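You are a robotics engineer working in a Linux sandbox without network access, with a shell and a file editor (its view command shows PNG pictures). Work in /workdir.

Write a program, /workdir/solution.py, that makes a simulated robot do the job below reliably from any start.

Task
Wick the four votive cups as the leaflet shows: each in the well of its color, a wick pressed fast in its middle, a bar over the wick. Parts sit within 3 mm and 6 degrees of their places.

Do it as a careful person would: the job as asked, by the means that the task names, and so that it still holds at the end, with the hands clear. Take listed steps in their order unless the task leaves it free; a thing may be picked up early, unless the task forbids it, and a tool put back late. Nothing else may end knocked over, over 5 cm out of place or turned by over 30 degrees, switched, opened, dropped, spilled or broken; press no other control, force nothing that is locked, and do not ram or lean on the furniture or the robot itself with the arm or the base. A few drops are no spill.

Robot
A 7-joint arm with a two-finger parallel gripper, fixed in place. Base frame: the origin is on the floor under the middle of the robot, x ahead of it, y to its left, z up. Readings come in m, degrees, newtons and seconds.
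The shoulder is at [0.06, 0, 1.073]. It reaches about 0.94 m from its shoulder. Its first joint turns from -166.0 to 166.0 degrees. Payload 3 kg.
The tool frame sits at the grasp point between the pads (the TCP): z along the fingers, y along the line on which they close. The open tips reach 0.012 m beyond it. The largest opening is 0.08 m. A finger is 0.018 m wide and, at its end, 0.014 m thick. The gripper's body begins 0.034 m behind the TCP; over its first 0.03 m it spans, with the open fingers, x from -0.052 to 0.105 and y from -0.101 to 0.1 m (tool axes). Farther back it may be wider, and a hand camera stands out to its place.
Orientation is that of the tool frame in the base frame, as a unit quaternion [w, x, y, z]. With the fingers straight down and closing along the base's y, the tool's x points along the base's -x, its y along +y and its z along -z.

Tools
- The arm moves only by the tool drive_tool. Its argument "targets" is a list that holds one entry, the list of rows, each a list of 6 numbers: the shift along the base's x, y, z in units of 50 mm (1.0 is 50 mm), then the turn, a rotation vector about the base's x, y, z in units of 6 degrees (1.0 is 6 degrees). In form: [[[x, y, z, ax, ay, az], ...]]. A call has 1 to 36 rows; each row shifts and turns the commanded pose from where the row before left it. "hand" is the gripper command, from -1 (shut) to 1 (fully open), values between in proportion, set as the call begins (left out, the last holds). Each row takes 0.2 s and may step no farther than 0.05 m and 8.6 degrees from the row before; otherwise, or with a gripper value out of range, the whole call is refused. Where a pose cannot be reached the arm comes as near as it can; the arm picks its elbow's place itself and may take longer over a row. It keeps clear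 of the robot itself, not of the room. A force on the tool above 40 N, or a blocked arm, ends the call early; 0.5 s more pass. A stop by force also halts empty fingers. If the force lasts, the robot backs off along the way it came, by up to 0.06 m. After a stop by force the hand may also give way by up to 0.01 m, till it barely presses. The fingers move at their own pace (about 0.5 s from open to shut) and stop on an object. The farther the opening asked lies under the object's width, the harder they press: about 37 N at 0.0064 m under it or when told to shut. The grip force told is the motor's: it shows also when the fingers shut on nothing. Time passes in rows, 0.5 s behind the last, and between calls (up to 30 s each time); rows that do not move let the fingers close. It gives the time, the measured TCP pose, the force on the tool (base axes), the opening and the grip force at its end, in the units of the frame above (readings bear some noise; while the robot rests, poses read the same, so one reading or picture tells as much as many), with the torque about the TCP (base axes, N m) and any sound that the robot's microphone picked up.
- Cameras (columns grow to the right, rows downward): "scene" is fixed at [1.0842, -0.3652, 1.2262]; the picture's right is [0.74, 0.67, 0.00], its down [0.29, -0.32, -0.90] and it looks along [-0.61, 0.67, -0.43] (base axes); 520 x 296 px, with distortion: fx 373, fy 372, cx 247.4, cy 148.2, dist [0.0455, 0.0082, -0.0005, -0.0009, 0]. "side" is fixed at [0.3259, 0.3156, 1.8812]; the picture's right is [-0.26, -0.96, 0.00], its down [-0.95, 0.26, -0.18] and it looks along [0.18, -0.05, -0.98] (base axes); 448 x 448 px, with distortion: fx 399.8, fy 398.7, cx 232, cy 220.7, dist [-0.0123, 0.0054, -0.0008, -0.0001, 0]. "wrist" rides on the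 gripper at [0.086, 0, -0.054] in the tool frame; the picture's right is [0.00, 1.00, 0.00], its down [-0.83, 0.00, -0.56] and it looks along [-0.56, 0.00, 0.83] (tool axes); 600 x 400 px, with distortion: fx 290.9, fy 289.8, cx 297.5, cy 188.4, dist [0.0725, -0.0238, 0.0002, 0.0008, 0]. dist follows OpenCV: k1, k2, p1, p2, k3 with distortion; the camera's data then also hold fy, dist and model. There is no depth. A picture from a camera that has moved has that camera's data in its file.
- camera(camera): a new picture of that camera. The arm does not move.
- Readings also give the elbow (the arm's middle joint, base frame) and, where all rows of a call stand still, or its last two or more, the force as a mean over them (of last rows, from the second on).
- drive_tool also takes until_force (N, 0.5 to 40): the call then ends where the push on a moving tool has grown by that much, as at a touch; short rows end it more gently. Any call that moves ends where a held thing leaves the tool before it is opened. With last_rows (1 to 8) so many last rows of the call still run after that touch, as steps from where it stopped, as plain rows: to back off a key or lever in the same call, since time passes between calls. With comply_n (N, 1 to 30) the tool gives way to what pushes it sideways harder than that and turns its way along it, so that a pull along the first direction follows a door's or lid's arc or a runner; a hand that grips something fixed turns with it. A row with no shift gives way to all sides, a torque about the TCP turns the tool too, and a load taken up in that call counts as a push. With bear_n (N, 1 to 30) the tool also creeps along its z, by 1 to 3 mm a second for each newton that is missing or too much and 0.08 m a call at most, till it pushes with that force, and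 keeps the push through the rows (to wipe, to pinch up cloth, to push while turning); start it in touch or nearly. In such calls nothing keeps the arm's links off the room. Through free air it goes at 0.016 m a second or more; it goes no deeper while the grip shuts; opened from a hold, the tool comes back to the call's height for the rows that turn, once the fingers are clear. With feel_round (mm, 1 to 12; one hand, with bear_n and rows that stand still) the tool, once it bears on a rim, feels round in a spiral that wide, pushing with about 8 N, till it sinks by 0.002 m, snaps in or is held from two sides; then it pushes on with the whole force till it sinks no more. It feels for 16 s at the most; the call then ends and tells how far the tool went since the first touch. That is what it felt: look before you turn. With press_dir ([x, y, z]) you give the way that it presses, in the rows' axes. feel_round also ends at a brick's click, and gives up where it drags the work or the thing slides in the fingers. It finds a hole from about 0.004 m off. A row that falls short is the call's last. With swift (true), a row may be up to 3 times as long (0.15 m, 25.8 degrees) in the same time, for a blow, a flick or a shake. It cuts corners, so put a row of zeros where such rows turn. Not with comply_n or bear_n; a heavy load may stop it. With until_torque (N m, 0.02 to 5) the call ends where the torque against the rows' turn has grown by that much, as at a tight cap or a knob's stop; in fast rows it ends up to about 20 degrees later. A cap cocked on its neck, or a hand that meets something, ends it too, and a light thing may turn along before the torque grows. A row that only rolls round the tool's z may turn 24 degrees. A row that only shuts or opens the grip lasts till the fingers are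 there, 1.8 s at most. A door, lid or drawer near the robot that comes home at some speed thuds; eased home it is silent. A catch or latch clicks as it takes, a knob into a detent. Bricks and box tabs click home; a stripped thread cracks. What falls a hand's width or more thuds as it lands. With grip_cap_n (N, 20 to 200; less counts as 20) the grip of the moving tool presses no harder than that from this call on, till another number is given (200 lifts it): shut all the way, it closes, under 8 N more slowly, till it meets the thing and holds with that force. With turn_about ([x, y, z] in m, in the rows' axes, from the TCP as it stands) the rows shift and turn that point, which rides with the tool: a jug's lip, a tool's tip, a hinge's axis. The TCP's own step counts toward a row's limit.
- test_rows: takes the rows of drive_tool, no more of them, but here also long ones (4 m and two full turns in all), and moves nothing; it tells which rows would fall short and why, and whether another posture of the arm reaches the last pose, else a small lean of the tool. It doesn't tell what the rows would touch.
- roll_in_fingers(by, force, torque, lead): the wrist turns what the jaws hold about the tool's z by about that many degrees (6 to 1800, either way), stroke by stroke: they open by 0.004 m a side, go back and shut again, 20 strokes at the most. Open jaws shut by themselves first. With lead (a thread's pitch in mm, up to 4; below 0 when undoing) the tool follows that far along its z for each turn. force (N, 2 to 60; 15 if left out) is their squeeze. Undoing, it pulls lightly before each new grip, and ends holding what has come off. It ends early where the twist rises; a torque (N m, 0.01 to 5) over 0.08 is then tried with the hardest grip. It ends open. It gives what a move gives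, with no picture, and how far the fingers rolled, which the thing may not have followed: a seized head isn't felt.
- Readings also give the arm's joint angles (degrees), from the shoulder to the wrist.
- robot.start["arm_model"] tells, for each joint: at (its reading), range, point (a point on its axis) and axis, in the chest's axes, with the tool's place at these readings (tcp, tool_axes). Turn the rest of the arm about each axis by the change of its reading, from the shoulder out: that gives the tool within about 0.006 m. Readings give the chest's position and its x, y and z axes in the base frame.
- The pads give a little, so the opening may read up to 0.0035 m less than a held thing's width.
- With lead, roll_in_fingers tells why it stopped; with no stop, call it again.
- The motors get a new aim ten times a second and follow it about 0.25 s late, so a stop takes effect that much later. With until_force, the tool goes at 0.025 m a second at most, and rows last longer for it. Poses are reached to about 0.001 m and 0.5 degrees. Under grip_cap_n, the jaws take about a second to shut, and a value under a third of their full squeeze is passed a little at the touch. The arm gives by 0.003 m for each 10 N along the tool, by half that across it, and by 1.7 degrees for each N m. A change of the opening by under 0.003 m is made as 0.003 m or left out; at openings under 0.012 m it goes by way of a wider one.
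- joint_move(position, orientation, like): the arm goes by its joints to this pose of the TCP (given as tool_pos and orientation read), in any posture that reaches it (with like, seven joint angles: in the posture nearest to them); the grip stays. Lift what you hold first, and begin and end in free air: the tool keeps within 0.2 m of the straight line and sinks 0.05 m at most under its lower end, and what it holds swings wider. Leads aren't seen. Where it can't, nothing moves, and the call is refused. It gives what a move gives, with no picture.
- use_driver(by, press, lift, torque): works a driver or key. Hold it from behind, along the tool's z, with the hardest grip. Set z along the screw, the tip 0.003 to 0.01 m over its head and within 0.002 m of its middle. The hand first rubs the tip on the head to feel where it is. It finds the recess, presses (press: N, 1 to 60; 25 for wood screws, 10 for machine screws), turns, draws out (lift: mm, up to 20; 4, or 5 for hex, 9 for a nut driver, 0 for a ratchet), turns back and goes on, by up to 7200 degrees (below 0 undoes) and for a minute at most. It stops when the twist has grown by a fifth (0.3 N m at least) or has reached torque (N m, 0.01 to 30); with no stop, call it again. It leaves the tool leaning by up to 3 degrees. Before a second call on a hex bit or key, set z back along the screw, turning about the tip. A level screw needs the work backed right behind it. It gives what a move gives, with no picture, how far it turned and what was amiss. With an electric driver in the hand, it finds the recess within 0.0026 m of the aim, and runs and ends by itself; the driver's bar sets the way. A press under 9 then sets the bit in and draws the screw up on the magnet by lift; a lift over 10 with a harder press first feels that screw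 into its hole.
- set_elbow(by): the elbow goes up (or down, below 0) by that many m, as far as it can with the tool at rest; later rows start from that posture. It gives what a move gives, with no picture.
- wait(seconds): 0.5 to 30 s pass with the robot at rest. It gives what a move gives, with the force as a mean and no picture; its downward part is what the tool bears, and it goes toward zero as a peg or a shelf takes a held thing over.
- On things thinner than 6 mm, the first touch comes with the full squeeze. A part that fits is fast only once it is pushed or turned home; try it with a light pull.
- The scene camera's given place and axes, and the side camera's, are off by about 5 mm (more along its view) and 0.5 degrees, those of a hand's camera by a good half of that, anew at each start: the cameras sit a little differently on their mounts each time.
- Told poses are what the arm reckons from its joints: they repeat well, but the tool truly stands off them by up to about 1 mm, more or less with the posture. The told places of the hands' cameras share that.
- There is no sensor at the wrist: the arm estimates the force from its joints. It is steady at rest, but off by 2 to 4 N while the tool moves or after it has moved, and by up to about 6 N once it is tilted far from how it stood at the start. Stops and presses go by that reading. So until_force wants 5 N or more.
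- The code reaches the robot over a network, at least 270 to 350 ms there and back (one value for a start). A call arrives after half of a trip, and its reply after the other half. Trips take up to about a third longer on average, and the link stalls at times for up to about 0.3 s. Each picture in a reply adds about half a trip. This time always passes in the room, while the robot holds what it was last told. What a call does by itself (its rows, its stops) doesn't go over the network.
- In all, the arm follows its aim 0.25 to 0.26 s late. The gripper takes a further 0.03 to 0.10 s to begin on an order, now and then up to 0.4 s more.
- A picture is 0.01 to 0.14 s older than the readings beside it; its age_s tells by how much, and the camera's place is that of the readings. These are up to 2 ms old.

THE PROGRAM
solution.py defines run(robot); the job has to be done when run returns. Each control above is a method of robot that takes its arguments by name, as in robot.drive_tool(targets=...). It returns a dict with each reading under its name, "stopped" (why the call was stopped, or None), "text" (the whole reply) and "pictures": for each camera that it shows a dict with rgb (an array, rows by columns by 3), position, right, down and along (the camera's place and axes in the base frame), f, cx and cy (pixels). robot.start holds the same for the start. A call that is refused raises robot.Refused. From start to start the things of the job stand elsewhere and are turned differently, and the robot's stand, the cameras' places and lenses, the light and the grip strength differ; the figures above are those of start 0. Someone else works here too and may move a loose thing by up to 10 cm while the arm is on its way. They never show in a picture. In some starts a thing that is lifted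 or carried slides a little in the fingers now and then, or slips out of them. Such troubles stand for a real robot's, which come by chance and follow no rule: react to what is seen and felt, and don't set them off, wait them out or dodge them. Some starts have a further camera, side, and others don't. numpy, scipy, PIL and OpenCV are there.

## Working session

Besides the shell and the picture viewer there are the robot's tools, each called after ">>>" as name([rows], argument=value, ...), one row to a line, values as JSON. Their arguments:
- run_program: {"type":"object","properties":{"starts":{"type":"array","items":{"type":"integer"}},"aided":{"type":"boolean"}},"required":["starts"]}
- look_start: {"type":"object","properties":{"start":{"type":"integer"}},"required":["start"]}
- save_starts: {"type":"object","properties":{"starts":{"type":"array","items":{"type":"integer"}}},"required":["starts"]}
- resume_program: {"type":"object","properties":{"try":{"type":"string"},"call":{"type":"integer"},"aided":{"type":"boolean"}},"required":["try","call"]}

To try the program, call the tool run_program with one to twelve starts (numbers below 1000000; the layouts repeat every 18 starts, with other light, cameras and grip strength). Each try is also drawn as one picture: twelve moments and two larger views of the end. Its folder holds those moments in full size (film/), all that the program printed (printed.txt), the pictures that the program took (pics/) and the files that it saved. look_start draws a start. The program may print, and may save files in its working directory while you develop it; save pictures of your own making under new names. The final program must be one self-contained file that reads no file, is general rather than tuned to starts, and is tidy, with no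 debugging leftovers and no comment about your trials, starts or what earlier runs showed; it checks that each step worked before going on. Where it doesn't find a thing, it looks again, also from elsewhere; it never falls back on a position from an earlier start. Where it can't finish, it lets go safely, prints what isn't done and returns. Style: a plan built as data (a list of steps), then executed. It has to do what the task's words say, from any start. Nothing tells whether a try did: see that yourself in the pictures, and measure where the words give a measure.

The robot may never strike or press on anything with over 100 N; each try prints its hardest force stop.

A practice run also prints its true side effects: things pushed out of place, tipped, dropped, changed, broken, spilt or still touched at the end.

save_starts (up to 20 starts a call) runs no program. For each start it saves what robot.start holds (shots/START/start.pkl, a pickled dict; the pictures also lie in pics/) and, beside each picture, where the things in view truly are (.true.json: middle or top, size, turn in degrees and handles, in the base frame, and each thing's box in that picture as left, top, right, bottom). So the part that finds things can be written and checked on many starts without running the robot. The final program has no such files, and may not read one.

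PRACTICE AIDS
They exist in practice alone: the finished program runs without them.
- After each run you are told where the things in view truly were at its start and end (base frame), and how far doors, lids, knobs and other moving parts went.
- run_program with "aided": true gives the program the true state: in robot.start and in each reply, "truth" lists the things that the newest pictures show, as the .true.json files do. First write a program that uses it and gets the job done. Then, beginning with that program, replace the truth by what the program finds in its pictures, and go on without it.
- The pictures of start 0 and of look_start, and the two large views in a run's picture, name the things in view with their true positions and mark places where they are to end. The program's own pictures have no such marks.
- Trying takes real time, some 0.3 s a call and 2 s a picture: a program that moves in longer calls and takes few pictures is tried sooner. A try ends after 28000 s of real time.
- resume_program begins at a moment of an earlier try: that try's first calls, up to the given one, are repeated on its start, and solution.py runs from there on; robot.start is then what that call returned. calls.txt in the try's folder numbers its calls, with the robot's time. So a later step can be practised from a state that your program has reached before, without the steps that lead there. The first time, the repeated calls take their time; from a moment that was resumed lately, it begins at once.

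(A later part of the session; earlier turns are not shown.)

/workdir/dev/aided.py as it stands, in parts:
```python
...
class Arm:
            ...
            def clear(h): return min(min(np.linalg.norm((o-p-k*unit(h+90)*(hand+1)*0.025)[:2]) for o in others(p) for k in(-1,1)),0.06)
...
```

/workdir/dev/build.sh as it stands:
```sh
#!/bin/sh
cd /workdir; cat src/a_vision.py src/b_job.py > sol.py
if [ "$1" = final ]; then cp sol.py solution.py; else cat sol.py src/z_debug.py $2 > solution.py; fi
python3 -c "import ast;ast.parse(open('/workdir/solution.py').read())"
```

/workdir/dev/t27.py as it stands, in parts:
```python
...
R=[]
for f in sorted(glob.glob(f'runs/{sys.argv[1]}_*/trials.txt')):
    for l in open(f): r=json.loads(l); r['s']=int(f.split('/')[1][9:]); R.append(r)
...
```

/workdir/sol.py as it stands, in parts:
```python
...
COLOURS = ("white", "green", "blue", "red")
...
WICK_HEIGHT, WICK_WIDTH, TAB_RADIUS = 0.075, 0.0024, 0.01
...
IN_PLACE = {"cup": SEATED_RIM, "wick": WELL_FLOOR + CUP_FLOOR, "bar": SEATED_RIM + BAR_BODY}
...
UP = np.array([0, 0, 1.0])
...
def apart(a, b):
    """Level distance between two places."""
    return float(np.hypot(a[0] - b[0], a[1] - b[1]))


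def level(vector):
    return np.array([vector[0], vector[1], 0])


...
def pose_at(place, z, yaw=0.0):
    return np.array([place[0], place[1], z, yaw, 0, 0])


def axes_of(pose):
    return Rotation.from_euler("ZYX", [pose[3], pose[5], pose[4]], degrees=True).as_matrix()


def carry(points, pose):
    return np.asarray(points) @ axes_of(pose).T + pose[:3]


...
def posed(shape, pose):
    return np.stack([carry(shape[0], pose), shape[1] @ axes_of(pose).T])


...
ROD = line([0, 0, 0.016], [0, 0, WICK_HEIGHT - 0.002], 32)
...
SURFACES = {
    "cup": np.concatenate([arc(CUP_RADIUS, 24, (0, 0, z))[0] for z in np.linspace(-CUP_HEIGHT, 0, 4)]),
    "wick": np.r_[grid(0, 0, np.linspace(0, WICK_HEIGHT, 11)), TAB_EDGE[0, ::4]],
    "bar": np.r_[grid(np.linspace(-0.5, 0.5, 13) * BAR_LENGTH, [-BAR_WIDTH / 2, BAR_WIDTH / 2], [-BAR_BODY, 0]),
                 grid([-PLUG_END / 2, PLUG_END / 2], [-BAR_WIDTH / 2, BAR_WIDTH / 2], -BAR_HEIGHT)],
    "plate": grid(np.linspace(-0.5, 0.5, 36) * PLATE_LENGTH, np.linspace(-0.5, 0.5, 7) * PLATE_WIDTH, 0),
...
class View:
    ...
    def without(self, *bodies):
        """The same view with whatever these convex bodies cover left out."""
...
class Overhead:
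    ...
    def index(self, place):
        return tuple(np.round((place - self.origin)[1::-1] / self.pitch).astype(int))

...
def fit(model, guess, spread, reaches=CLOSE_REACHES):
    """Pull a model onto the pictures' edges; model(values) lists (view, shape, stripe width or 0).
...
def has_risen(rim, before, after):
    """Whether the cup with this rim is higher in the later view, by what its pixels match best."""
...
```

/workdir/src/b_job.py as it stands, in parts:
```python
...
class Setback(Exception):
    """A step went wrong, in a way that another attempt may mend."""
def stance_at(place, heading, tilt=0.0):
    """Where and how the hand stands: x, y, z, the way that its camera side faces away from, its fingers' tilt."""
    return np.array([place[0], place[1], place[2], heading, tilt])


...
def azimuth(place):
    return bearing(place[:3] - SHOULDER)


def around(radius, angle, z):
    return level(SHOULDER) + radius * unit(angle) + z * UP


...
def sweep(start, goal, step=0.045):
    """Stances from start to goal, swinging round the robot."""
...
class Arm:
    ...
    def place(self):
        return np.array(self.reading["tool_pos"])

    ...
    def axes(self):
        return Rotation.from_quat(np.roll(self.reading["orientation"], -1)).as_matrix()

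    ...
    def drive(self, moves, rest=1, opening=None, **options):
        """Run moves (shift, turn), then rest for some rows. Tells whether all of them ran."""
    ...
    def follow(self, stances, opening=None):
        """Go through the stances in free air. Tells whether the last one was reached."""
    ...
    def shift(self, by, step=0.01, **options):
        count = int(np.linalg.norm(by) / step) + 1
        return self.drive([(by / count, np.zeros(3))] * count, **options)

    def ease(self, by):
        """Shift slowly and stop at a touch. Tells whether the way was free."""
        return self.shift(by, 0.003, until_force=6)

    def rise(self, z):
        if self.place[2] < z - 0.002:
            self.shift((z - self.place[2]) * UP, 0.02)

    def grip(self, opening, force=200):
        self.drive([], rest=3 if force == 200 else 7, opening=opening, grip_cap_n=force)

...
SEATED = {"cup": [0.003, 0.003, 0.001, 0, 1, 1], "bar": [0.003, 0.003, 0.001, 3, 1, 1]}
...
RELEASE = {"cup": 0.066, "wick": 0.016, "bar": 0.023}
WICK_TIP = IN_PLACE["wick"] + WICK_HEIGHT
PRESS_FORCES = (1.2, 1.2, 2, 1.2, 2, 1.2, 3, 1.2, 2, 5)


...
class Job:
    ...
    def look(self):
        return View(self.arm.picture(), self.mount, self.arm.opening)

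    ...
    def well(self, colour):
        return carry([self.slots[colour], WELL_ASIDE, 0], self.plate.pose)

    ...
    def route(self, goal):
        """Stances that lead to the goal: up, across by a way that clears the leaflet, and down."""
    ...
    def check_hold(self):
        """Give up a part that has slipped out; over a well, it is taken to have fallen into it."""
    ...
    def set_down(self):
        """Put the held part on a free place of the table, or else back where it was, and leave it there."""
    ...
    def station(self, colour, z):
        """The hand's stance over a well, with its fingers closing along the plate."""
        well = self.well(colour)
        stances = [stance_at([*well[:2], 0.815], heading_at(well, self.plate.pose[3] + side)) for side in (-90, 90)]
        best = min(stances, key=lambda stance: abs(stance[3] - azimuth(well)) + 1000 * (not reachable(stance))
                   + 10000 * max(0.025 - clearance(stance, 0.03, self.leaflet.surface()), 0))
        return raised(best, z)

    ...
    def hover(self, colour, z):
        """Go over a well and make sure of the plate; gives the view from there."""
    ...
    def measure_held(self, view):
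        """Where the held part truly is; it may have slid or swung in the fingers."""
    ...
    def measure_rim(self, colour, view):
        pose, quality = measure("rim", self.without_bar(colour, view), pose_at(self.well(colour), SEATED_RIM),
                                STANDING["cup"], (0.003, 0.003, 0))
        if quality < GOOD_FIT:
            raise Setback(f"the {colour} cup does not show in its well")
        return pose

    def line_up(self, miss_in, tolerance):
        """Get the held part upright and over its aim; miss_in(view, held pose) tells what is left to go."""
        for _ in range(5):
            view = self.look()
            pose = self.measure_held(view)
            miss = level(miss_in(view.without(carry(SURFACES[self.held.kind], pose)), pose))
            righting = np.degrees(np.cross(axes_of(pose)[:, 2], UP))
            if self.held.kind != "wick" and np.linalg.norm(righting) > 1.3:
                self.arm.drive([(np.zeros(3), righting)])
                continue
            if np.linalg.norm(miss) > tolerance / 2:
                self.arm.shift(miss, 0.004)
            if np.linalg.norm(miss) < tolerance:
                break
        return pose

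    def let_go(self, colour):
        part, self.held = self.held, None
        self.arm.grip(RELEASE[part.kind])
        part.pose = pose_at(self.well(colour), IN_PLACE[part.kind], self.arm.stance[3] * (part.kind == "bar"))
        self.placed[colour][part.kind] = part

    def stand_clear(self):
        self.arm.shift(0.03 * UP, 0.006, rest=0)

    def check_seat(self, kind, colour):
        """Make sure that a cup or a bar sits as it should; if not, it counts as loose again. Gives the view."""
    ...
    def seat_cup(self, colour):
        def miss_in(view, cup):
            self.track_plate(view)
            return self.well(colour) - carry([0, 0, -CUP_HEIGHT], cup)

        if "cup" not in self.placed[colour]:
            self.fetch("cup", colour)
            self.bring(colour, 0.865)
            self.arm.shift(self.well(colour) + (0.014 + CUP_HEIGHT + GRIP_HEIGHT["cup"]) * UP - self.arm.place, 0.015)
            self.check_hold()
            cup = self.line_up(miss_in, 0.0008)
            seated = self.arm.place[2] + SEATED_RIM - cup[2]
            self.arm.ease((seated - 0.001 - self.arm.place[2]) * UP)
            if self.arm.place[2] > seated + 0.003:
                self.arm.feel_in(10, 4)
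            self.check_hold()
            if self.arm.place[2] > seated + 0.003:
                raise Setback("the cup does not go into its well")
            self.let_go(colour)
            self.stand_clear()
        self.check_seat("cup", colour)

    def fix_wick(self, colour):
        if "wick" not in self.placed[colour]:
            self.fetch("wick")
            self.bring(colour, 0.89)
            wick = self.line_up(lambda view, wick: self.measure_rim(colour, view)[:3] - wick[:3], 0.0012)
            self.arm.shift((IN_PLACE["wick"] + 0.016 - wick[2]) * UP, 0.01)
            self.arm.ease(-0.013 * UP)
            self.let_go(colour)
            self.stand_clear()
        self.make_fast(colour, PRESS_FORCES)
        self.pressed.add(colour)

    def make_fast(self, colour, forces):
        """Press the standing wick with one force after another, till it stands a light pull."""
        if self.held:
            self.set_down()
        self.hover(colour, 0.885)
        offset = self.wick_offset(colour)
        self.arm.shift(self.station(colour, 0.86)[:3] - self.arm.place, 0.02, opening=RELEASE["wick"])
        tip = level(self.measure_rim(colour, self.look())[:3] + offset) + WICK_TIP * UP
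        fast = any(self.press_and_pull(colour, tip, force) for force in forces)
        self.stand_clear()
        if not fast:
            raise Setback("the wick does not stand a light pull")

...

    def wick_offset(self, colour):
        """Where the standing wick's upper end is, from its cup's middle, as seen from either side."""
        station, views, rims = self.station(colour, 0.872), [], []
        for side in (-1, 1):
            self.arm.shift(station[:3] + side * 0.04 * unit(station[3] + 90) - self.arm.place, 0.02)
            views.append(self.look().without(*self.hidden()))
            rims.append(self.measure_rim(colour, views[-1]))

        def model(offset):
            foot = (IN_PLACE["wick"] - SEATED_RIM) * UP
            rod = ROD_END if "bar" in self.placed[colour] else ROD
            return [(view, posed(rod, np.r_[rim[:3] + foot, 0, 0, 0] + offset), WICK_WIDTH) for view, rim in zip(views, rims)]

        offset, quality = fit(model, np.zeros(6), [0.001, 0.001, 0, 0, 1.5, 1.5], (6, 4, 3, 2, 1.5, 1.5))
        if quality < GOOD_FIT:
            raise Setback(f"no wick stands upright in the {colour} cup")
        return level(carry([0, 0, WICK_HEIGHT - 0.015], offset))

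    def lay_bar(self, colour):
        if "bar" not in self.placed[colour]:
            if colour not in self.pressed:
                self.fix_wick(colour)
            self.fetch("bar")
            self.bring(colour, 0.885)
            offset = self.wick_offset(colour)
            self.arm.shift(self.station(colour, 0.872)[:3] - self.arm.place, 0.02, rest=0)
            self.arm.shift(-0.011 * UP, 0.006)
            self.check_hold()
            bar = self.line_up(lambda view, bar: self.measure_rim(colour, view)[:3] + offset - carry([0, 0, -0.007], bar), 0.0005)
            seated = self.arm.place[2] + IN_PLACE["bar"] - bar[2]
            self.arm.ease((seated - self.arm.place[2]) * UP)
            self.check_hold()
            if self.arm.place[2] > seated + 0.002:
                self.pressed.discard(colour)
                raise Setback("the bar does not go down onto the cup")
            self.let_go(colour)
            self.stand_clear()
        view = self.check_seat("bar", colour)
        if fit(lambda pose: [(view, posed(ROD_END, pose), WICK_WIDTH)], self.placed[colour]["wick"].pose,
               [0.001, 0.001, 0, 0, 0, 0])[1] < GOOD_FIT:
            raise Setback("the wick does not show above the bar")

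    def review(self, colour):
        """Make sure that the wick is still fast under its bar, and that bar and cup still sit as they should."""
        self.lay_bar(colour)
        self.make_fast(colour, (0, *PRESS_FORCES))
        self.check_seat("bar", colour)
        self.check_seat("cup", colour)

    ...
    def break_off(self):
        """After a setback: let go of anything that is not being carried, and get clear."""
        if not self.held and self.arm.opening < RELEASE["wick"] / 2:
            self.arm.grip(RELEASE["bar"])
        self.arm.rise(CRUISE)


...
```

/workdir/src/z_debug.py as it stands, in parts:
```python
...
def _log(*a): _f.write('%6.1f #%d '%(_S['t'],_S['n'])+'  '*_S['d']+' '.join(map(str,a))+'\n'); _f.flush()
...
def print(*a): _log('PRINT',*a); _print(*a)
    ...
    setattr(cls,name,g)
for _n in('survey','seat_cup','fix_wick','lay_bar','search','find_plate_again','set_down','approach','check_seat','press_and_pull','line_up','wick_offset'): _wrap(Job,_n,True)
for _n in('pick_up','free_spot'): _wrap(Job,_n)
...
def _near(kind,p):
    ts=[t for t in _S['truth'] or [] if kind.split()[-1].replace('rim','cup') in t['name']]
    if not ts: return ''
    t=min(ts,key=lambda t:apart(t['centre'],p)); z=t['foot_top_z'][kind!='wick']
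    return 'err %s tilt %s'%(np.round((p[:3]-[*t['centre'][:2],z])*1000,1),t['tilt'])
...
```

```bash
cd /workdir && python3 - <<'E'
s=open('src/b_job.py').read()
def rep(a,b,n=1):
    global s
    assert s.count(a)==n,(s.count(a),a); s=s.replace(a,b)
def between(a,b,new):
    global s
    i=s.index(a); j=s.index(b,i); s=s[:i]+new+s[j:]
rep('''PRESS_FORCES = (1.2, 1.2, 2, 1.2, 2, 1.2, 3, 1.2, 2, 5)
''','''# The arm moves in steps of a millimetre, so it cannot always come nearer to an aim than the last of these.
NEAR_ENOUGH = np.array([0.45, 0.5, 0.5, 0.55, 0.6, 0.65, 0.7, 0.75, 0.9]) / 1000
PRESS_DEPTHS, PULL_HEIGHT, PINCH_HEIGHT = (1, 1, 2, 1, 1, 2), 4, 0.008
''')
rep('''    def rise(self, z):''','''    def creep(self, millimetres):
        """Go up, or down below 0, a millimetre at a time. Gives by how much the hand's push has grown."""
        push = self.push
        self.drive([(np.sign(millimetres) * 0.001 * UP, np.zeros(3))] * abs(millimetres), rest=2)
        return self.push - push

    def rise(self, z):''')
between('    def line_up(self, miss_in, tolerance):','    def let_go(self, colour):','''    def close_in(self, miss, tolerance):
        """Shift by a level miss unless it is within the tolerance. Tells whether it was."""
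        if np.linalg.norm(level(miss)) >= tolerance:
            self.arm.shift(level(miss) * (0.8 if np.linalg.norm(level(miss)) < 0.0015 else 1), 0.004)
        return np.linalg.norm(level(miss)) < tolerance

    def line_up(self, miss_in, slack=0.0):
        """Get the held part upright and over its aim; miss_in(view, held pose) tells what is left to go."""
        for tolerance in NEAR_ENOUGH + slack:
            view = self.look()
            pose = self.measure_held(view)
            righting = np.degrees(np.cross(axes_of(pose)[:, 2], UP))
            if self.held.kind != "wick" and np.linalg.norm(righting) > 1.3:
                self.arm.drive([(np.zeros(3), righting)])
            elif self.close_in(miss_in(view.without(carry(SURFACES[self.held.kind], pose)), pose), tolerance):
                break
        return pose

''')
rep('self.line_up(miss_in, 0.0008)','self.line_up(miss_in, 0.0002)')
rep('''- wick[:3], 0.0012)''','''- wick[:3], 0.0005)''')
rep('''        self.make_fast(colour, PRESS_FORCES)
        self.pressed.add(colour)
''','''        if not any(self.make_fast(colour) for _ in range(3)):
            raise Setback("the wick does not stand a light pull")
        self.pressed.add(colour)
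''')
between('    def make_fast(self, colour, forces):','    def wick_offset(self, colour):','''    def make_fast(self, colour):
        """Hold the standing wick by its very tip and press it down again and again. Tells whether it got fast."""
        if self.held:
            self.set_down()
        self.hover(colour, 0.885)
        offset = self.wick_offset(colour)
        self.arm.shift(self.station(colour, 0.86)[:3] - self.arm.place, 0.02, opening=RELEASE["wick"])
        tip = level(self.measure_rim(colour, self.look())[:3] + offset) + WICK_TIP * UP
        self.arm.shift(tip + PINCH_HEIGHT * UP - self.arm.place, 0.005)
        self.arm.grip(0, 20)
        at_rest, in_hand = self.look(), level(tip - self.arm.place)
        self.arm.creep(PULL_HEIGHT)
        self.centre_wick(colour, in_hand)
        fast = any(self.press_and_pull(colour, depth, at_rest) for depth in PRESS_DEPTHS)
        self.arm.grip(RELEASE["wick"])
        self.stand_clear()
        return fast

    def centre_wick(self, colour, in_hand):
        """Bring the wick, which hangs about so far off the hand's middle, over the middle of its cup."""
        for tolerance in NEAR_ENOUGH:
            view = self.look()
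            wick, _ = fit(lambda pose: [(view, posed(ROD, pose), WICK_WIDTH)],
                          pose_at(self.arm.place + in_hand, IN_PLACE["wick"]), [0.001, 0.001, 0, 0, 0, 0], (6, 4, 3, 2, 1.5))
            if self.close_in(self.measure_rim(colour, view)[:3] - wick[:3], tolerance):
                break

    def press_and_pull(self, colour, depth, at_rest):
        """Press the pinched wick so many millimetres deep, then lift it a little. Tells whether the cup came along."""
        if self.arm.opening < WICK_WIDTH / 4:
            raise Setback("the wick is not between the fingers")
        self.arm.creep(2 - PULL_HEIGHT)
        pushes = []
        while sum(push > 1.3 for push in pushes) < depth and len(pushes) < 4 + depth:
            pushes.append(self.arm.creep(-1))
        self.arm.creep(depth + PULL_HEIGHT)
        return has_risen(self.measure_rim(colour, at_rest), at_rest, self.look())

''')
rep('''            bar = self.line_up(lambda view, bar: self.measure_rim(colour, view)[:3] + offset - carry([0, 0, -0.007], bar), 0.0005)
            seated = self.arm.place[2] + IN_PLACE["bar"] - bar[2]
            self.arm.ease((seated - self.arm.place[2]) * UP)
            self.check_hold()
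            if self.arm.place[2] > seated + 0.002:''','''            bar = self.line_up(lambda view, bar: self.measure_rim(colour, view)[:3] + offset - carry([0, 0, -0.005], bar))
            seated = self.arm.place[2] + IN_PLACE["bar"] - bar[2]
            self.arm.ease((seated + 0.001 - self.arm.place[2]) * UP)
            self.check_hold()
            if self.arm.place[2] > seated + 0.003:''')
rep('''        """Make sure that the wick is still fast under its bar, and that bar and cup still sit as they should."""
        self.lay_bar(colour)
        self.make_fast(colour, (0, *PRESS_FORCES))
        self.check_seat("bar", colour)
''','''        """Make sure that bar, wick and cup still sit as they should."""
        self.lay_bar(colour)
''')
open('src/b_job.py','w').write(s)
E
cat > dev/judge.py <<'E'


# ---- after the job: log the true end state, then tip every cup to see whether its wick is fast
import random
_rnd=random.Random(); _V={}
def _tn(name,p):
    ts=sorted((t for t in _S['truth'] if name in t['name']),key=lambda t:apart(t['centre'],p)); return ts[0] if ts else None
_cr=Arm.creep
def _creep(self,n):
    if n>PULL_HEIGHT and _V.get('quick'): p=self.push; self.drive([(n*0.001*UP,np.zeros(3))],rest=2); r=self.push-p
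    else: r=_cr(self,n)
    _V.setdefault('F',[]).append(round(r,1)); return r
Arm.creep=_creep
_pp=Job.press_and_pull
def _pp2(self,c,depth,v):
    _V.update(quick=VARY and _rnd.random()<0.4,F=[]); w0=_tn('wick',self.arm.place); r=_pp(self,c,depth,v); cu=_tn(c,self.arm.place); w=_tn('wick',self.arm.place)
    _log('PULL',_json.dumps(dict(c=c,depth=depth,seen=r,z=cu['foot_top_z'][0],wz=w['foot_top_z'][0],tilt=w0['tilt'],hand=np.round(self.arm.axes[2,:2]*57.3,2).tolist(),op=self.arm.opening,**_V))); return r
Job.press_and_pull=_pp2; VARY=True
_ci=Job.close_in
def _ci2(self,m,t):
    r=_ci(self,m,t); _log('miss',np.round(m@self.arm.axes*1000,2)[:2],r); return r
Job.close_in=_ci2
_lg=Job.let_go
def _lg2(self,c):
    if self.held.kind=='bar': self.look(); _log('BAR SEATED',c,self.arm.reading['force'])
    _lg(self,c)
Job.let_go=_lg2
def tip(j,a,c):
    j.hover(c,0.885); w=level(j.well(c)); wk=_tn('wick',w); b=_tn('bar',w); cu=_tn('cup',w); end=[cu['name'],cu['centre'],cu['tilt'],wk['centre'],wk['tilt'],b['centre'],b['tilt']]
    a.shift(w+0.85*UP-a.place,0.02,opening=0.072); a.shift(w+0.805*UP-a.place,0.01); a.grip(0); a.shift(0.02*UP,0.005); a.rise(0.95); j.placed[c].clear()
    az=azimuth(j.plate.pose)-75; s=stance_at(around(0.45,az,1.05),az+90); a.follow(j.route(s)+sweep(s,stance_at(s,az+90,-108))); j.look()
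    cu=_tn(c,a.place); wk=_tn('wick',a.place); held=a.opening>0.04
    ok=bool(cu and wk and abs(cu['tilt']-wk['tilt'])<2 and abs(np.linalg.norm(np.subtract(cu['centre'],wk['centre']))-0.0175)<0.002)
    r=[c,ok,held,cu and [cu['tilt'],cu['centre']],wk and [wk['tilt'],wk['centre']],end]; a.follow(sweep(a.stance,s),0.08); return r
_J=[]; _ji=Job.__init__
def _init(self,r): _ji(self,r); _J.append(self)
Job.__init__=_init
_job=_run
def _run(robot):
    _job(robot); j=_J[0]; out=open('trials.txt','w'); _log('JOB END')
    for c in COLOURS:
        if len(j.placed[c])==3:
            try: out.write(_json.dumps(tip(j,j.arm,c))+'\n'); out.flush()
            except Setback as e: print('judge',e); j.break_off()
E
sed -i "s/'press_and_pull','line_up'/'make_fast','line_up'/" src/z_debug.py; sh dev/build.sh x dev/judge.py; grep -n "PRESS_FORCES\|without_bar" src/b_job.py
```

```text
738:    def without_bar(self, colour, view):
742:        pose, quality = measure("rim", self.without_bar(colour, view), pose_at(self.well(colour), SEATED_RIM),
784:            seen = view if kind == "bar" else self.without_bar(colour, view)
```

>>> run_program(starts=[142,143,144,145,146,147,148,149,150,151,152,153], aided=true)

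```text
start 142: the program ran to its end; ended at 920 s after 512 calls; force stops 0; side effects: vt cup white on the floor; vt wick1 on the floor; vt wick2 on the floor; vt bar2 on the floor; vt cup blue on the floor; vt wick3 on the floor; picture: runs/050_start142/film.png
truly, at the start (base frame, m): pouring plate middle [0.029, 0.636, 0.75], turned -20.0 degrees; white votive cup middle [-0.184, 0.426, 0.766], turned -134.0 degrees; votive wick middle [0.292, 0.631, 0.777], turned -153.0 degrees; centering bar middle [0.317, 0.711, 0.747], turned 36.0 degrees; green votive cup middle [0.182, 0.433, 0.766], turned -7.0 degrees; votive wick middle [0.336, 0.575, 0.777], turned 2.0 degrees; centering bar middle [0.318, 0.517, 0.747], turned 19.0 degrees; blue votive cup middle [-0.07, 0.46, 0.766], turned 106.0 degrees; votive wick middle [0.438, 0.498, 0.777], turned -75.0 degrees; centering bar middle [0.34, 0.431, 0.747], turned 116.0 degrees; red votive cup middle [-0.336, 0.619, 0.766], turned -125.0 degrees; votive wick middle [0.436, 0.629, 0.777], turned 145.0 degrees; centering bar middle [0.42, 0.429, 0.747], turned 89.0 degrees
truly, at the end (base frame, m): pouring plate middle [0.029, 0.636, 0.75], turned -20.0 degrees; white votive cup middle [0.712, -0.369, 0.026], turned -151.0 degrees; votive wick middle [0.867, 0.02, 0.005], turned -39.0 degrees; centering bar middle [1.185, -0.736, 0.107], turned 97.0 degrees; green votive cup middle [-5.312, -11.873, -59.995], turned 19.0 degrees; votive wick middle [0.307, -0.425, 0.005], turned -161.0 degrees; centering bar middle [0.973, -0.479, 0.008], turned -7.0 degrees; blue votive cup middle [0.279, -0.07, 0.028], turned 43.0 degrees; votive wick middle [0.653, -0.078, 0.005], turned 144.0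 degrees; centering bar middle [0.393, 0.284, 0.007], turned -90.0 degrees; red votive cup middle [0.034, -0.273, 0.027], turned 161.0 degrees; votive wick middle [0.555, -0.047, 0.005], turned -15.0 degrees; centering bar middle [0.512, 0.272, 0.007], turned 49.0 degrees
truly, parts that move: blue mailer right inner wall turns from 90 (shut) to 0 (open) degrees: 0 at the start, 0 to 0 on the way, 0 at the end
green cup: the cup does not sit right in the fingers
bar on the white cup: the bar slipped out of the fingers
All four cups are wicked.

start 143: the program ran to its end; ended at 877 s after 493 calls; force stops 0; side effects: vt cup white on the floor; vt wick1 on the floor; vt bar1 on the floor; vt cup green on the floor; vt wick2 on the floor; vt bar2 on the floor; picture: runs/050_start143/film.png
truly, at the start (base frame, m): pouring plate middle [0.188, 0.715, 0.75], turned -5.0 degrees; white votive cup middle [0.026, 0.554, 0.766], turned -26.0 degrees; votive wick middle [0.344, 0.6, 0.777], turned 6.0 degrees; centering bar middle [0.325, 0.501, 0.747], turned -173.0 degrees; green votive cup middle [0.166, 0.536, 0.766], turned -82.0 degrees; votive wick middle [0.398, 0.744, 0.777], turned -20.0 degrees; centering bar middle [0.467, 0.583, 0.747], turned 122.0 degrees; blue votive cup middle [-0.067, 0.758, 0.766], turned -103.0 degrees; votive wick middle [0.444, 0.764, 0.777], turned 19.0 degrees; centering bar middle [0.472, 0.478, 0.747], turned 100.0 degrees; red votive cup middle [-0.2, 0.47, 0.766], turned -63.0 degrees; votive wick middle [0.489, 0.735, 0.777], turned -83.0 degrees; centering bar middle [0.533, 0.548, 0.747], turned 87.0 degrees
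truly, at the end (base frame, m): pouring plate middle [0.188, 0.715, 0.75], turned -5.0 degrees; white votive cup middle [0.116, -0.421, 0.027], turned -167.0 degrees; votive wick middle [0.12, -0.438, 0.027], turned -167.0 degrees; centering bar middle [0.725, -0.284, 0.007], turned 13.0 degrees; green votive cup middle [0.601, -0.249, 0.026], turned -14.0 degrees; votive wick middle [0.6, -0.248, 0.044], turned 83.0 degrees; centering bar middle [0.476, -0.235, 0.008], turned -27.0 degrees; blue votive cup middle [0.599, -0.307, 0.027], turned -84.0 degrees; votive wick middle [0.323, -0.195, 0.005], turned -35.0 degrees; centering bar middle [0.453, -0.243, 0.008], turned -36.0 degrees; red votive cup middle [-9.203, -11.867, -59.985], turned -70.0 degrees; votive wick middle [0.506, -0.206, 0.005], turned -147.0 degrees; centering bar middle [0.506, -0.011, 0.009], turned 68.0 degrees
truly, parts that move: blue mailer right inner wall turns from 90 (shut) to 0 (open) degrees: 0 at the start, 0 to 0 on the way, 0 at the end
All four cups are wicked.

start 144: the program ran to its end; ended at 880 s after 492 calls; force stops 0; side effects: vt wick1 on the floor; vt bar1 on the floor; vt wick2 on the floor; vt bar2 on the floor; vt cup blue on the floor; vt wick3 on the floor; picture: runs/050_start144/film.png
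truly, at the start (base frame, m): pouring plate middle [0.602, 0.407, 0.75], turned 94.0 degrees; white votive cup middle [0.293, 0.68, 0.766], turned 23.0 degrees; votive wick middle [0.762, 0.277, 0.777], turned -44.0 degrees; centering bar middle [0.657, 0.154, 0.747], turned 17.0 degrees; green votive cup middle [0.422, 0.274, 0.766], turned -146.0 degrees; votive wick middle [0.798, 0.257, 0.777], turned -55.0 degrees; centering bar middle [0.862, 0.343, 0.747], turned 164.0 degrees; blue votive cup middle [0.44, 0.625, 0.766], turned -111.0 degrees; votive wick middle [0.838, 0.134, 0.777], turned -11.0 degrees; centering bar middle [0.725, 0.007, 0.747], turned 51.0 degrees; red votive cup middle [0.284, 0.474, 0.766], turned -29.0 degrees; votive wick middle [0.801, 0.091, 0.777], turned -57.0 degrees; centering bar middle [0.689, 0.107, 0.747], turned 54.0 degrees
truly, at the end (base frame, m): pouring plate middle [0.602, 0.407, 0.75], turned 94.0 degrees; white votive cup middle [-10.657, -6.067, -59.999], turned -34.0 degrees; votive wick middle [0.286, -0.446, 0.005], turned -103.0 degrees; centering bar middle [0.659, -0.485, 0.008], turned -10.0 degrees; green votive cup middle [-12.072, -4.648, -59.987], turned -136.0 degrees; votive wick middle [0.311, -0.384, 0.005], turned -31.0 degrees; centering bar middle [0.519, -0.868, 0.008], turned 84.0 degrees; blue votive cup middle [0.315, -0.368, 0.028], turned -25.0 degrees; votive wick middle [0.265, -0.445, 0.005], turned 162.0 degrees; centering bar middle [0.326, -0.25, 0.007], turned -79.0 degrees; red votive cup middle [0.302, -0.543, 0.026], turned 88.0 degrees; votive wick middle [0.347, -0.365, 0.005], turned 6.0 degrees; centering bar middle [0.532, -0.206, 0.007], turned -26.0 degrees
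truly, parts that move: blue mailer right inner wall turns from 90 (shut) to 0 (open) degrees: 0 at the start, 0 to 0 on the way, 0 at the end
All four cups are wicked.

start 145: the program ran to its end; ended at 1098 s after 607 calls; force stops 0; side effects: vt wick1 on the floor; vt bar1 on the floor; vt cup green on the floor; vt wick2 on the floor; vt bar2 on the floor; vt cup blue on the floor; picture: runs/050_start145/film.png
truly, at the start (base frame, m): pouring plate middle [0.224, 0.479, 0.75], turned -130.0 degrees; white votive cup middle [0.128, 0.672, 0.766], turned -86.0 degrees; votive wick middle [0.578, 0.399, 0.777], turned -22.0 degrees; centering bar middle [0.453, 0.48, 0.747], turned -45.0 degrees; green votive cup middle [0.154, 0.803, 0.766], turned -5.0 degrees; votive wick middle [0.625, 0.368, 0.777], turned -28.0 degrees; centering bar middle [0.722, 0.366, 0.747], turned 42.0 degrees; blue votive cup middle [-0.039, 0.611, 0.766], turned -92.0 degrees; votive wick middle [0.593, 0.172, 0.777], turned -70.0 degrees; centering bar middle [0.425, 0.089, 0.747], turned 67.0 degrees; red votive cup middle [0.072, 0.534, 0.766], turned -33.0 degrees; votive wick middle [0.518, 0.182, 0.777], turned -34.0 degrees; centering bar middle [0.446, 0.201, 0.747], turned 10.0 degrees
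truly, at the end (base frame, m): pouring plate middle [0.224, 0.479, 0.75], turned -130.0 degrees; white votive cup middle [-10.889, -6.035, -59.991], turned -36.0 degrees; votive wick middle [1.116, -0.967, 0.005], turned 79.0 degrees; centering bar middle [0.987, -0.472, 0.008], turned -177.0 degrees; green votive cup middle [0.549, -0.73, 0.028], turned 85.0 degrees; votive wick middle [0.258, -0.626, 0.005], turned -67.0 degrees; centering bar middle [0.725, -0.095, 0.008], turned 150.0 degrees; blue votive cup middle [0.436, -0.241, 0.026], turned 141.0 degrees; votive wick middle [-0.114, -0.359, 0.005], turned -71.0 degrees; centering bar middle [0.371, -0.958, 0.007], turned 32.0 degrees; red votive cup middle [-0.046, -1.211, 0.028], turned 23.0 degrees; votive wick middle [0.344, 0.025, 0.005], turned -72.0 degrees; centering bar middle [0.542, -0.061, 0.007], turned -171.0 degrees
truly, parts that move: blue mailer right inner wall turns from 90 (shut) to 0 (open) degrees: 0 at the start, 0 to 0 on the way, 0 at the end
All four cups are wicked.

start 146: the program ran to its end; ended at 795 s after 462 calls; force stops 0; side effects: vt bar1 on the floor; vt wick2 on the floor; vt wick4 on the floor; vt bar4 on the floor; vt cup green broken; vt cup red broken; picture: runs/050_start146/film.png
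truly, at the start (base frame, m): pouring plate middle [0.31, 0.586, 0.75], turned -139.0 degrees; white votive cup middle [0.185, 0.658, 0.766], turned -85.0 degrees; votive wick middle [0.48, 0.448, 0.777], turned 171.0 degrees; centering bar middle [0.407, 0.47, 0.747], turned 150.0 degrees; green votive cup middle [0.11, 0.576, 0.766], turned 19.0 degrees; votive wick middle [0.541, 0.441, 0.777], turned 87.0 degrees; centering bar middle [0.617, 0.508, 0.747], turned -142.0 degrees; blue votive cup middle [0.028, 0.644, 0.766], turned 163.0 degrees; votive wick middle [0.721, 0.342, 0.777], turned -60.0 degrees; centering bar middle [0.67, 0.463, 0.747], turned -103.0 degrees; red votive cup middle [0.109, 0.736, 0.766], turned 79.0 degrees; votive wick middle [0.693, 0.29, 0.777], turned -7.0 degrees; centering bar middle [0.518, 0.128, 0.747], turned 28.0 degrees
truly, at the end (base frame, m): pouring plate middle [0.309, 0.586, 0.75], turned -139.0 degrees; white votive cup middle [0.414, 0.663, 0.778], turned -30.0 degrees; votive wick middle [0.414, 0.663, 0.795], turned -109.0 degrees; centering bar middle [0.483, 0.035, 0.007], turned -24.0 degrees; green votive cup middle [-12.236, -4.55, -59.991], turned -11.0 degrees; votive wick middle [0.449, -0.303, 0.037], turned 75.0 degrees; centering bar middle [0.469, 0.511, 0.747], turned -103.0 degrees; blue votive cup middle [0.285, 0.548, 0.778], turned -143.0 degrees; votive wick middle [0.285, 0.548, 0.796], turned 70.0 degrees; centering bar middle [0.285, 0.548, 0.806], turned -59.0 degrees; red votive cup middle [-15.057, -1.672, -59.996], turned 28.0 degrees; votive wick middle [0.479, 0.043, 0.036], turned 4.0 degrees; centering bar middle [0.676, 0.0, 0.008], turned -26.0 degrees
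truly, parts that move: blue mailer right inner wall turns from 90 (shut) to 0 (open) degrees: 0 at the start, 0 to 0 on the way, 0 at the end
wick in the white cup: the white cup does not show in its well
wick in the white cup: the white cup does not show in its well
wick in the white cup: the white cup does not show in its well
wick in the white cup: the white cup does not show in its well
bar on the blue cup: the bar slipped out of the fingers
Not done: wick in the white cup, bar on the white cup, last look at the white cup

start 147: the program ran to its end; ended at 877 s after 507 calls; force stops 0; side effects: vt cup green on the floor; vt wick2 on the floor; vt bar2 on the floor; vt wick3 on the floor; vt bar3 on the floor; vt cup white broken; picture: runs/050_start147/film.png
truly, at the start (base frame, m): pouring plate middle [0.444, 0.598, 0.75], turned 124.0 degrees; white votive cup middle [0.101, 0.637, 0.766], turned -91.0 degrees; votive wick middle [0.569, 0.375, 0.777], turned 154.0 degrees; centering bar middle [0.429, 0.342, 0.747], turned -171.0 degrees; green votive cup middle [0.254, 0.508, 0.766], turned -152.0 degrees; votive wick middle [0.693, 0.447, 0.777], turned -36.0 degrees; centering bar middle [0.666, 0.337, 0.747], turned -168.0 degrees; blue votive cup middle [0.228, 0.752, 0.766], turned -94.0 degrees; votive wick middle [0.741, 0.241, 0.777], turned -167.0 degrees; centering bar middle [0.66, 0.198, 0.747], turned -142.0 degrees; red votive cup middle [0.356, 0.409, 0.766], turned -79.0 degrees; votive wick middle [0.815, 0.212, 0.777], turned -158.0 degrees; centering bar middle [0.793, 0.305, 0.747], turned 82.0 degrees
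truly, at the end (base frame, m): 
truly, parts that move: blue mailer right inner wall turns from 90 (shut) to 0 (open) degrees: 0 at the start, 0 to 0 on the way, 0 at the end
All four cups are wicked.
line 1727, in run
    try: _run(_R(robot))
         ~~~~^^^^^^^^^^^
  File "solution.py", line 1773, in _run
    try: out.write(_json.dumps(tip(j,j.arm,c))+'\n'); out.flush()
                               ~~~^^^^^^^^^^^
  File "solution.py", line 1759, in tip
    j.hover(c,0.885); w=level(j.well(c)); wk=_tn('wick',w); b=_tn('bar',w); cu=_tn('cup',w); end=[cu['name'],cu['centre'],cu['tilt'],wk['centre'],wk['tilt'],b['centre'],b['tilt']]
                                                                                                  ~~^^^^^^^^
TypeError: 'NoneType' object is not subscriptable

start 148: the program ran to its end; ended at 938 s after 541 calls; force stops 0; side effects: vt wick1 on the floor; vt bar1 on the floor; vt cup green on the floor; vt wick2 on the floor; vt bar2 on the floor; vt wick3 on the floor; picture: runs/050_start148/film.png
truly, at the start (base frame, m): pouring plate middle [0.011, 0.654, 0.75], turned 1.0 degrees; white votive cup middle [-0.153, 0.51, 0.766], turned 112.0 degrees; votive wick middle [0.274, 0.728, 0.777], turned 17.0 degrees; centering bar middle [0.361, 0.532, 0.747], turned 109.0 degrees; green votive cup middle [0.26, 0.593, 0.766], turned -113.0 degrees; votive wick middle [0.299, 0.528, 0.777], turned -14.0 degrees; centering bar middle [0.389, 0.724, 0.747], turned 25.0 degrees; blue votive cup middle [-0.057, 0.419, 0.766], turned 61.0 degrees; votive wick middle [0.439, 0.579, 0.777], turned 26.0 degrees; centering bar middle [0.433, 0.412, 0.747], turned 128.0 degrees; red votive cup middle [0.099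, 0.507, 0.766], turned -19.0 degrees; votive wick middle [0.533, 0.517, 0.777], turned 75.0 degrees; centering bar middle [0.543, 0.405, 0.747], turned 93.0 degrees
truly, at the end (base frame, m): pouring plate middle [0.011, 0.654, 0.75], turned 1.0 degrees; white votive cup middle [-3.19, -11.924, -59.995], turned 82.0 degrees; votive wick middle [0.524, 0.011, 0.006], turned 30.0 degrees; centering bar middle [0.459, 0.116, 0.008], turned 86.0 degrees; green votive cup middle [0.365, -0.167, 0.027], turned 32.0 degrees; votive wick middle [0.914, -0.854, 0.005], turned 92.0 degrees; centering bar middle [0.701, -0.386, 0.008], turned -69.0 degrees; blue votive cup middle [-7.194, -11.925, -60.0], turned 14.0 degrees; votive wick middle [0.375, -0.181, 0.027], turned 32.0 degrees; centering bar middle [0.466, 0.052, 0.009], turned 153.0 degrees; red votive cup middle [-9.192, -11.925, -59.999], turned 18.0 degrees; votive wick middle [0.561, 0.041, 0.005], turned -47.0 degrees; centering bar middle [0.655, 0.02, 0.007], turned -136.0 degrees
truly, parts that move: blue mailer right inner wall turns from 90 (shut) to 0 (open) degrees: 0 at the start, 0 to 0 on the way, 0 at the end
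All four cups are wicked.

start 149: the program ran to its end; ended at 860 s after 487 calls; force stops 0; side effects: vt cup white on the floor; vt wick1 on the floor; vt bar1 on the floor; vt wick2 on the floor; vt bar2 on the floor; vt wick3 on the floor; picture: runs/050_start149/film.png
truly, at the start (base frame, m): pouring plate middle [0.165, 0.588, 0.75], turned -165.0 degrees; white votive cup middle [-0.24, 0.633, 0.766], turned 113.0 degrees; votive wick middle [0.309, 0.722, 0.777], turned -15.0 degrees; centering bar middle [0.415, 0.501, 0.747], turned 90.0 degrees; green votive cup middle [-0.125, 0.729, 0.766], turned -5.0 degrees; votive wick middle [0.408, 0.68, 0.777], turned 7.0 degrees; centering bar middle [0.473, 0.764, 0.747], turned -55.0 degrees; blue votive cup middle [-0.301, 0.519, 0.766], turned 59.0 degrees; votive wick middle [0.408, 0.642, 0.777], turned -3.0 degrees; centering bar middle [0.468, 0.554, 0.747], turned -66.0 degrees; red votive cup middle [-0.085, 0.543, 0.766], turned -170.0 degrees; votive wick middle [0.456, 0.656, 0.777], turned -35.0 degrees; centering bar middle [0.518, 0.459, 0.747], turned 110.0 degrees
truly, at the end (base frame, m): pouring plate middle [0.165, 0.588, 0.75], turned -165.0 degrees; white votive cup middle [0.596, -0.376, 0.028], turned -152.0 degrees; votive wick middle [0.612, -0.213, 0.005], turned 23.0 degrees; centering bar middle [0.408, 0.184, 0.007], turned 98.0 degrees; green votive cup middle [-5.208, -11.822, -59.995], turned 6.0 degrees; votive wick middle [0.526, -0.224, 0.007], turned 164.0 degrees; centering bar middle [1.561, 0.309, 0.007], turned 98.0 degrees; blue votive cup middle [-7.206, -11.873, -59.996], turned 2.0 degrees; votive wick middle [0.717, -0.371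, 0.005], turned 169.0 degrees; centering bar middle [0.439, -0.142, 0.009], turned 33.0 degrees; red votive cup middle [0.697, 0.014, 0.026], turned -44.0 degrees; votive wick middle [0.444, 0.02, 0.005], turned -37.0 degrees; centering bar middle [0.793, -0.34, 0.008], turned 127.0 degrees
truly, parts that move: blue mailer right inner wall turns from 90 (shut) to 0 (open) degrees: 0 at the start, 0 to 0 on the way, 0 at the end
All four cups are wicked.

start 150: the program ran to its end; ended at 880 s after 513 calls; force stops 0; side effects: vt wick1 on the floor; vt wick2 on the floor; vt bar2 on the floor; vt bar3 on the floor; vt wick4 on the floor; vt bar4 on the floor; picture: runs/050_start150/film.png
truly, at the start (base frame, m): pouring plate middle [0.263, 0.59, 0.75], turned 83.0 degrees; white votive cup middle [-0.205, 0.556, 0.766], turned -34.0 degrees; votive wick middle [0.433, 0.571, 0.777], turned -24.0 degrees; centering bar middle [0.119, 0.645, 0.747], turned -75.0 degrees; green votive cup middle [-0.121, 0.665, 0.766], turned -124.0 degrees; votive wick middle [0.381, 0.567, 0.777], turned -9.0 degrees; centering bar middle [0.437, 0.503, 0.747], turned 90.0 degrees; blue votive cup middle [-0.089, 0.494, 0.766], turned 103.0 degrees; votive wick middle [0.401, 0.728, 0.777], turned -13.0 degrees; centering bar middle [0.439, 0.629, 0.747], turned 12.0 degrees; red votive cup middle [0.007, 0.52, 0.766], turned -14.0 degrees; votive wick middle [0.453, 0.674, 0.777], turned 20.0 degrees; centering bar middle [0.55, 0.481, 0.747], turned 44.0 degrees
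truly, at the end (base frame, m): pouring plate middle [0.263, 0.59, 0.75], turned 83.0 degrees; white votive cup middle [-3.208, -11.874, -59.994], turned -29.0 degrees; votive wick middle [0.468, -0.188, 0.009], turned -134.0 degrees; centering bar middle [0.119, 0.645, 0.747], turned -75.0 degrees; green votive cup middle [-5.205, -11.869, -59.985], turned -156.0 degrees; votive wick middle [0.55, -0.233, 0.007], turned -176.0 degrees; centering bar middle [0.479, -0.199, 0.011], turned 15.0 degrees; blue votive cup middle [-7.203, -11.867, -59.984], turned 36.0 degrees; votive wick middle [0.267, 0.719, 0.795], turned 112.0 degrees; centering bar middle [0.457, -0.087, 0.013], turned 119.0 degrees; red votive cup middle [0.267, 0.719, 0.778], turned 68.0 degrees; votive wick middle [0.426, -0.408, 0.005], turned 106.0 degrees; centering bar middle [0.745, 0.102, 0.007], turned 65.0 degrees
truly, parts that move: blue mailer right inner wall turns from 90 (shut) to 0 (open) degrees: 0 at the start, 0 to 0 on the way, 0 at the end
wick in the red cup: the red cup does not show in its well
wick in the red cup: the red cup does not show in its well
wick in the red cup: the red cup does not show in its well
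wick in the red cup: the red cup does not show in its well
Not done: wick in the red cup, bar on the red cup, last look at the red cup

start 151: the program ran to its end; ended at 897 s after 496 calls; force stops 0; side effects: vt wick1 on the floor; vt bar1 on the floor; vt wick2 on the floor; vt bar2 on the floor; vt cup blue on the floor; vt wick3 on the floor; picture: runs/050_start151/film.png
truly, at the start (base frame, m): pouring plate middle [0.511, 0.427, 0.75], turned -45.0 degrees; white votive cup middle [0.393, 0.386, 0.766], turned -175.0 degrees; votive wick middle [0.703, 0.414, 0.777], turned -35.0 degrees; centering bar middle [0.681, 0.462, 0.747], turned -117.0 degrees; green votive cup middle [0.547, 0.564, 0.766], turned -4.0 degrees; votive wick middle [0.697, 0.285, 0.777], turned -52.0 degrees; centering bar middle [0.635, 0.204, 0.747], turned -75.0 degrees; blue votive cup middle [0.434, 0.716, 0.766], turned -163.0 degrees; votive wick middle [0.721, 0.335, 0.777], turned -59.0 degrees; centering bar middle [0.658, 0.088, 0.747], turned -101.0 degrees; red votive cup middle [0.164, 0.624, 0.766], turned 100.0 degrees; votive wick middle [0.707, 0.222, 0.777], turned -13.0 degrees; centering bar middle [0.756, 0.136, 0.747], turned 46.0 degrees
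truly, at the end (base frame, m): pouring plate middle [0.511, 0.427, 0.75], turned -45.0 degrees; white votive cup middle [-10.665, -5.987, -59.999], turned 155.0 degrees; votive wick middle [0.176, -0.45, 0.005], turned 71.0 degrees; centering bar middle [0.328, -0.397, 0.007], turned 78.0 degrees; green votive cup middle [-12.079, -4.576, -59.991], turned 170.0 degrees; votive wick middle [0.067, -0.562, 0.005], turned -65.0 degrees; centering bar middle [1.683, -0.928, 0.007], turned -139.0 degrees; blue votive cup middle [0.147, -0.733, 0.028], turned 28.0 degrees; votive wick middle [0.531, 0.047, 0.005], turned 155.0 degrees; centering bar middle [0.53, -0.227, 0.007], turned -23.0 degrees; red votive cup middle [0.158, -0.475, 0.028], turned 106.0 degrees; votive wick middle [0.474, -0.325, 0.005], turned 169.0 degrees; centering bar middle [0.603, 0.073, 0.008], turned 35.0 degrees
truly, parts that move: blue mailer right inner wall turns from 90 (shut) to 0 (open) degrees: 0 at the start, 0 to 0 on the way, 0 at the end
All four cups are wicked.

start 152: the program ran to its end; ended at 854 s after 503 calls; force stops 0; side effects: vt wick1 on the floor; vt bar1 on the floor; vt wick2 on the floor; vt bar2 on the floor; vt cup blue on the floor; vt wick3 on the floor; picture: runs/050_start152/film.png
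truly, at the start (base frame, m): pouring plate middle [0.07, 0.605, 0.75], turned 32.0 degrees; white votive cup middle [-0.237, 0.749, 0.766], turned 43.0 degrees; votive wick middle [0.256, 0.78, 0.777], turned -15.0 degrees; centering bar middle [0.282, 0.592, 0.747], turned 105.0 degrees; green votive cup middle [-0.187, 0.563, 0.766], turned -122.0 degrees; votive wick middle [0.312, 0.759, 0.777], turned -26.0 degrees; centering bar middle [0.319, 0.481, 0.747], turned 119.0 degrees; blue votive cup middle [-0.305, 0.489, 0.766], turned 6.0 degrees; votive wick middle [0.389, 0.803, 0.777], turned -4.0 degrees; centering bar middle [0.366, 0.565, 0.747], turned -38.0 degrees; red votive cup middle [-0.272, 0.654, 0.766], turned 6.0 degrees; votive wick middle [0.365, 0.705, 0.777], turned -20.0 degrees; centering bar middle [0.463, 0.595, 0.747], turned -104.0 degrees
truly, at the end (base frame, m): pouring plate middle [0.07, 0.605, 0.75], turned 32.0 degrees; white votive cup middle [-3.311, -11.824, -59.997], turned 17.0 degrees; votive wick middle [0.466, 0.213, 0.028], turned 22.0 degrees; centering bar middle [0.653, -0.082, 0.007], turned 116.0 degrees; green votive cup middle [-5.297, -11.873, -60.0], turned -164.0 degrees; votive wick middle [0.589, -0.06, 0.005], turned -137.0 degrees; centering bar middle [0.54, -0.242, 0.007], turned -67.0 degrees; blue votive cup middle [0.473, 0.197, 0.027], turned 22.0 degrees; votive wick middle [0.528, 0.104, 0.005], turned -7.0 degrees; centering bar middle [0.678, -0.521, 0.008], turned -159.0 degrees; red votive cup middle [-9.305, -11.869, -59.987], turned -12.0 degrees; votive wick middle [0.272, 0.115, 0.005], turned -64.0 degrees; centering bar middle [0.51, -0.207, 0.007], turned -99.0 degrees
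truly, parts that move: blue mailer right inner wall turns from 90 (shut) to 0 (open) degrees: 0 at the start, 0 to 0 on the way, 0 at the end
All four cups are wicked.

start 153: the program ran to its end; ended at 870 s after 511 calls; force stops 0; side effects: vt wick1 on the floor; vt bar1 on the floor; vt cup green on the floor; vt wick2 on the floor; vt bar2 on the floor; vt cup blue on the floor; picture: runs/050_start153/film.png
truly, at the start (base frame, m): pouring plate middle [0.341, 0.551, 0.75], turned -161.0 degrees; white votive cup middle [0.154, 0.75, 0.766], turned -28.0 degrees; votive wick middle [0.504, 0.486, 0.777], turned -151.0 degrees; centering bar middle [0.376, 0.355, 0.747], turned 65.0 degrees; green votive cup middle [0.094, 0.622, 0.766], turned 23.0 degrees; votive wick middle [0.515, 0.337, 0.777], turned -25.0 degrees; centering bar middle [0.435, 0.27, 0.747], turned 16.0 degrees; blue votive cup middle [0.034, 0.758, 0.766], turned 179.0 degrees; votive wick middle [0.572, 0.466, 0.777], turned -63.0 degrees; centering bar middle [0.635, 0.51, 0.747], turned -13.0 degrees; red votive cup middle [0.289, 0.768, 0.766], turned -89.0 degrees; votive wick middle [0.545, 0.304, 0.777], turned 144.0 degrees; centering bar middle [0.5, 0.245, 0.747], turned -162.0 degrees
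truly, at the end (base frame, m): pouring plate middle [0.341, 0.549, 0.75], turned -162.0 degrees; white votive cup middle [-10.894, -5.895, -59.999], turned -10.0 degrees; votive wick middle [0.432, -0.226, 0.005], turned 33.0 degrees; centering bar middle [0.167, -0.193, 0.007], turned 85.0 degrees; green votive cup middle [0.578, -0.269, 0.027], turned 104.0 degrees; votive wick middle [0.205, -1.324, 0.005], turned -45.0 degrees; centering bar middle [0.742, -0.255, 0.008], turned 68.0 degrees; blue votive cup middle [0.51, -0.885, 0.028], turned -127.0 degrees; votive wick middle [0.441, -0.771, 0.005], turned 123.0 degrees; centering bar middle [0.195, -0.335, 0.007], turned -70.0 degrees; red votive cup middle [0.498, -0.209, 0.028], turned -37.0 degrees; votive wick middle [0.819, -0.617, 0.005], turned -144.0 degrees; centering bar middle [0.485, -1.527, 0.008], turned 17.0 degrees
truly, parts that move: blue mailer right inner wall turns from 90 (shut) to 0 (open) degrees: 0 at the start, 0 to 0 on the way, 0 at the end
All four cups are wicked.
```

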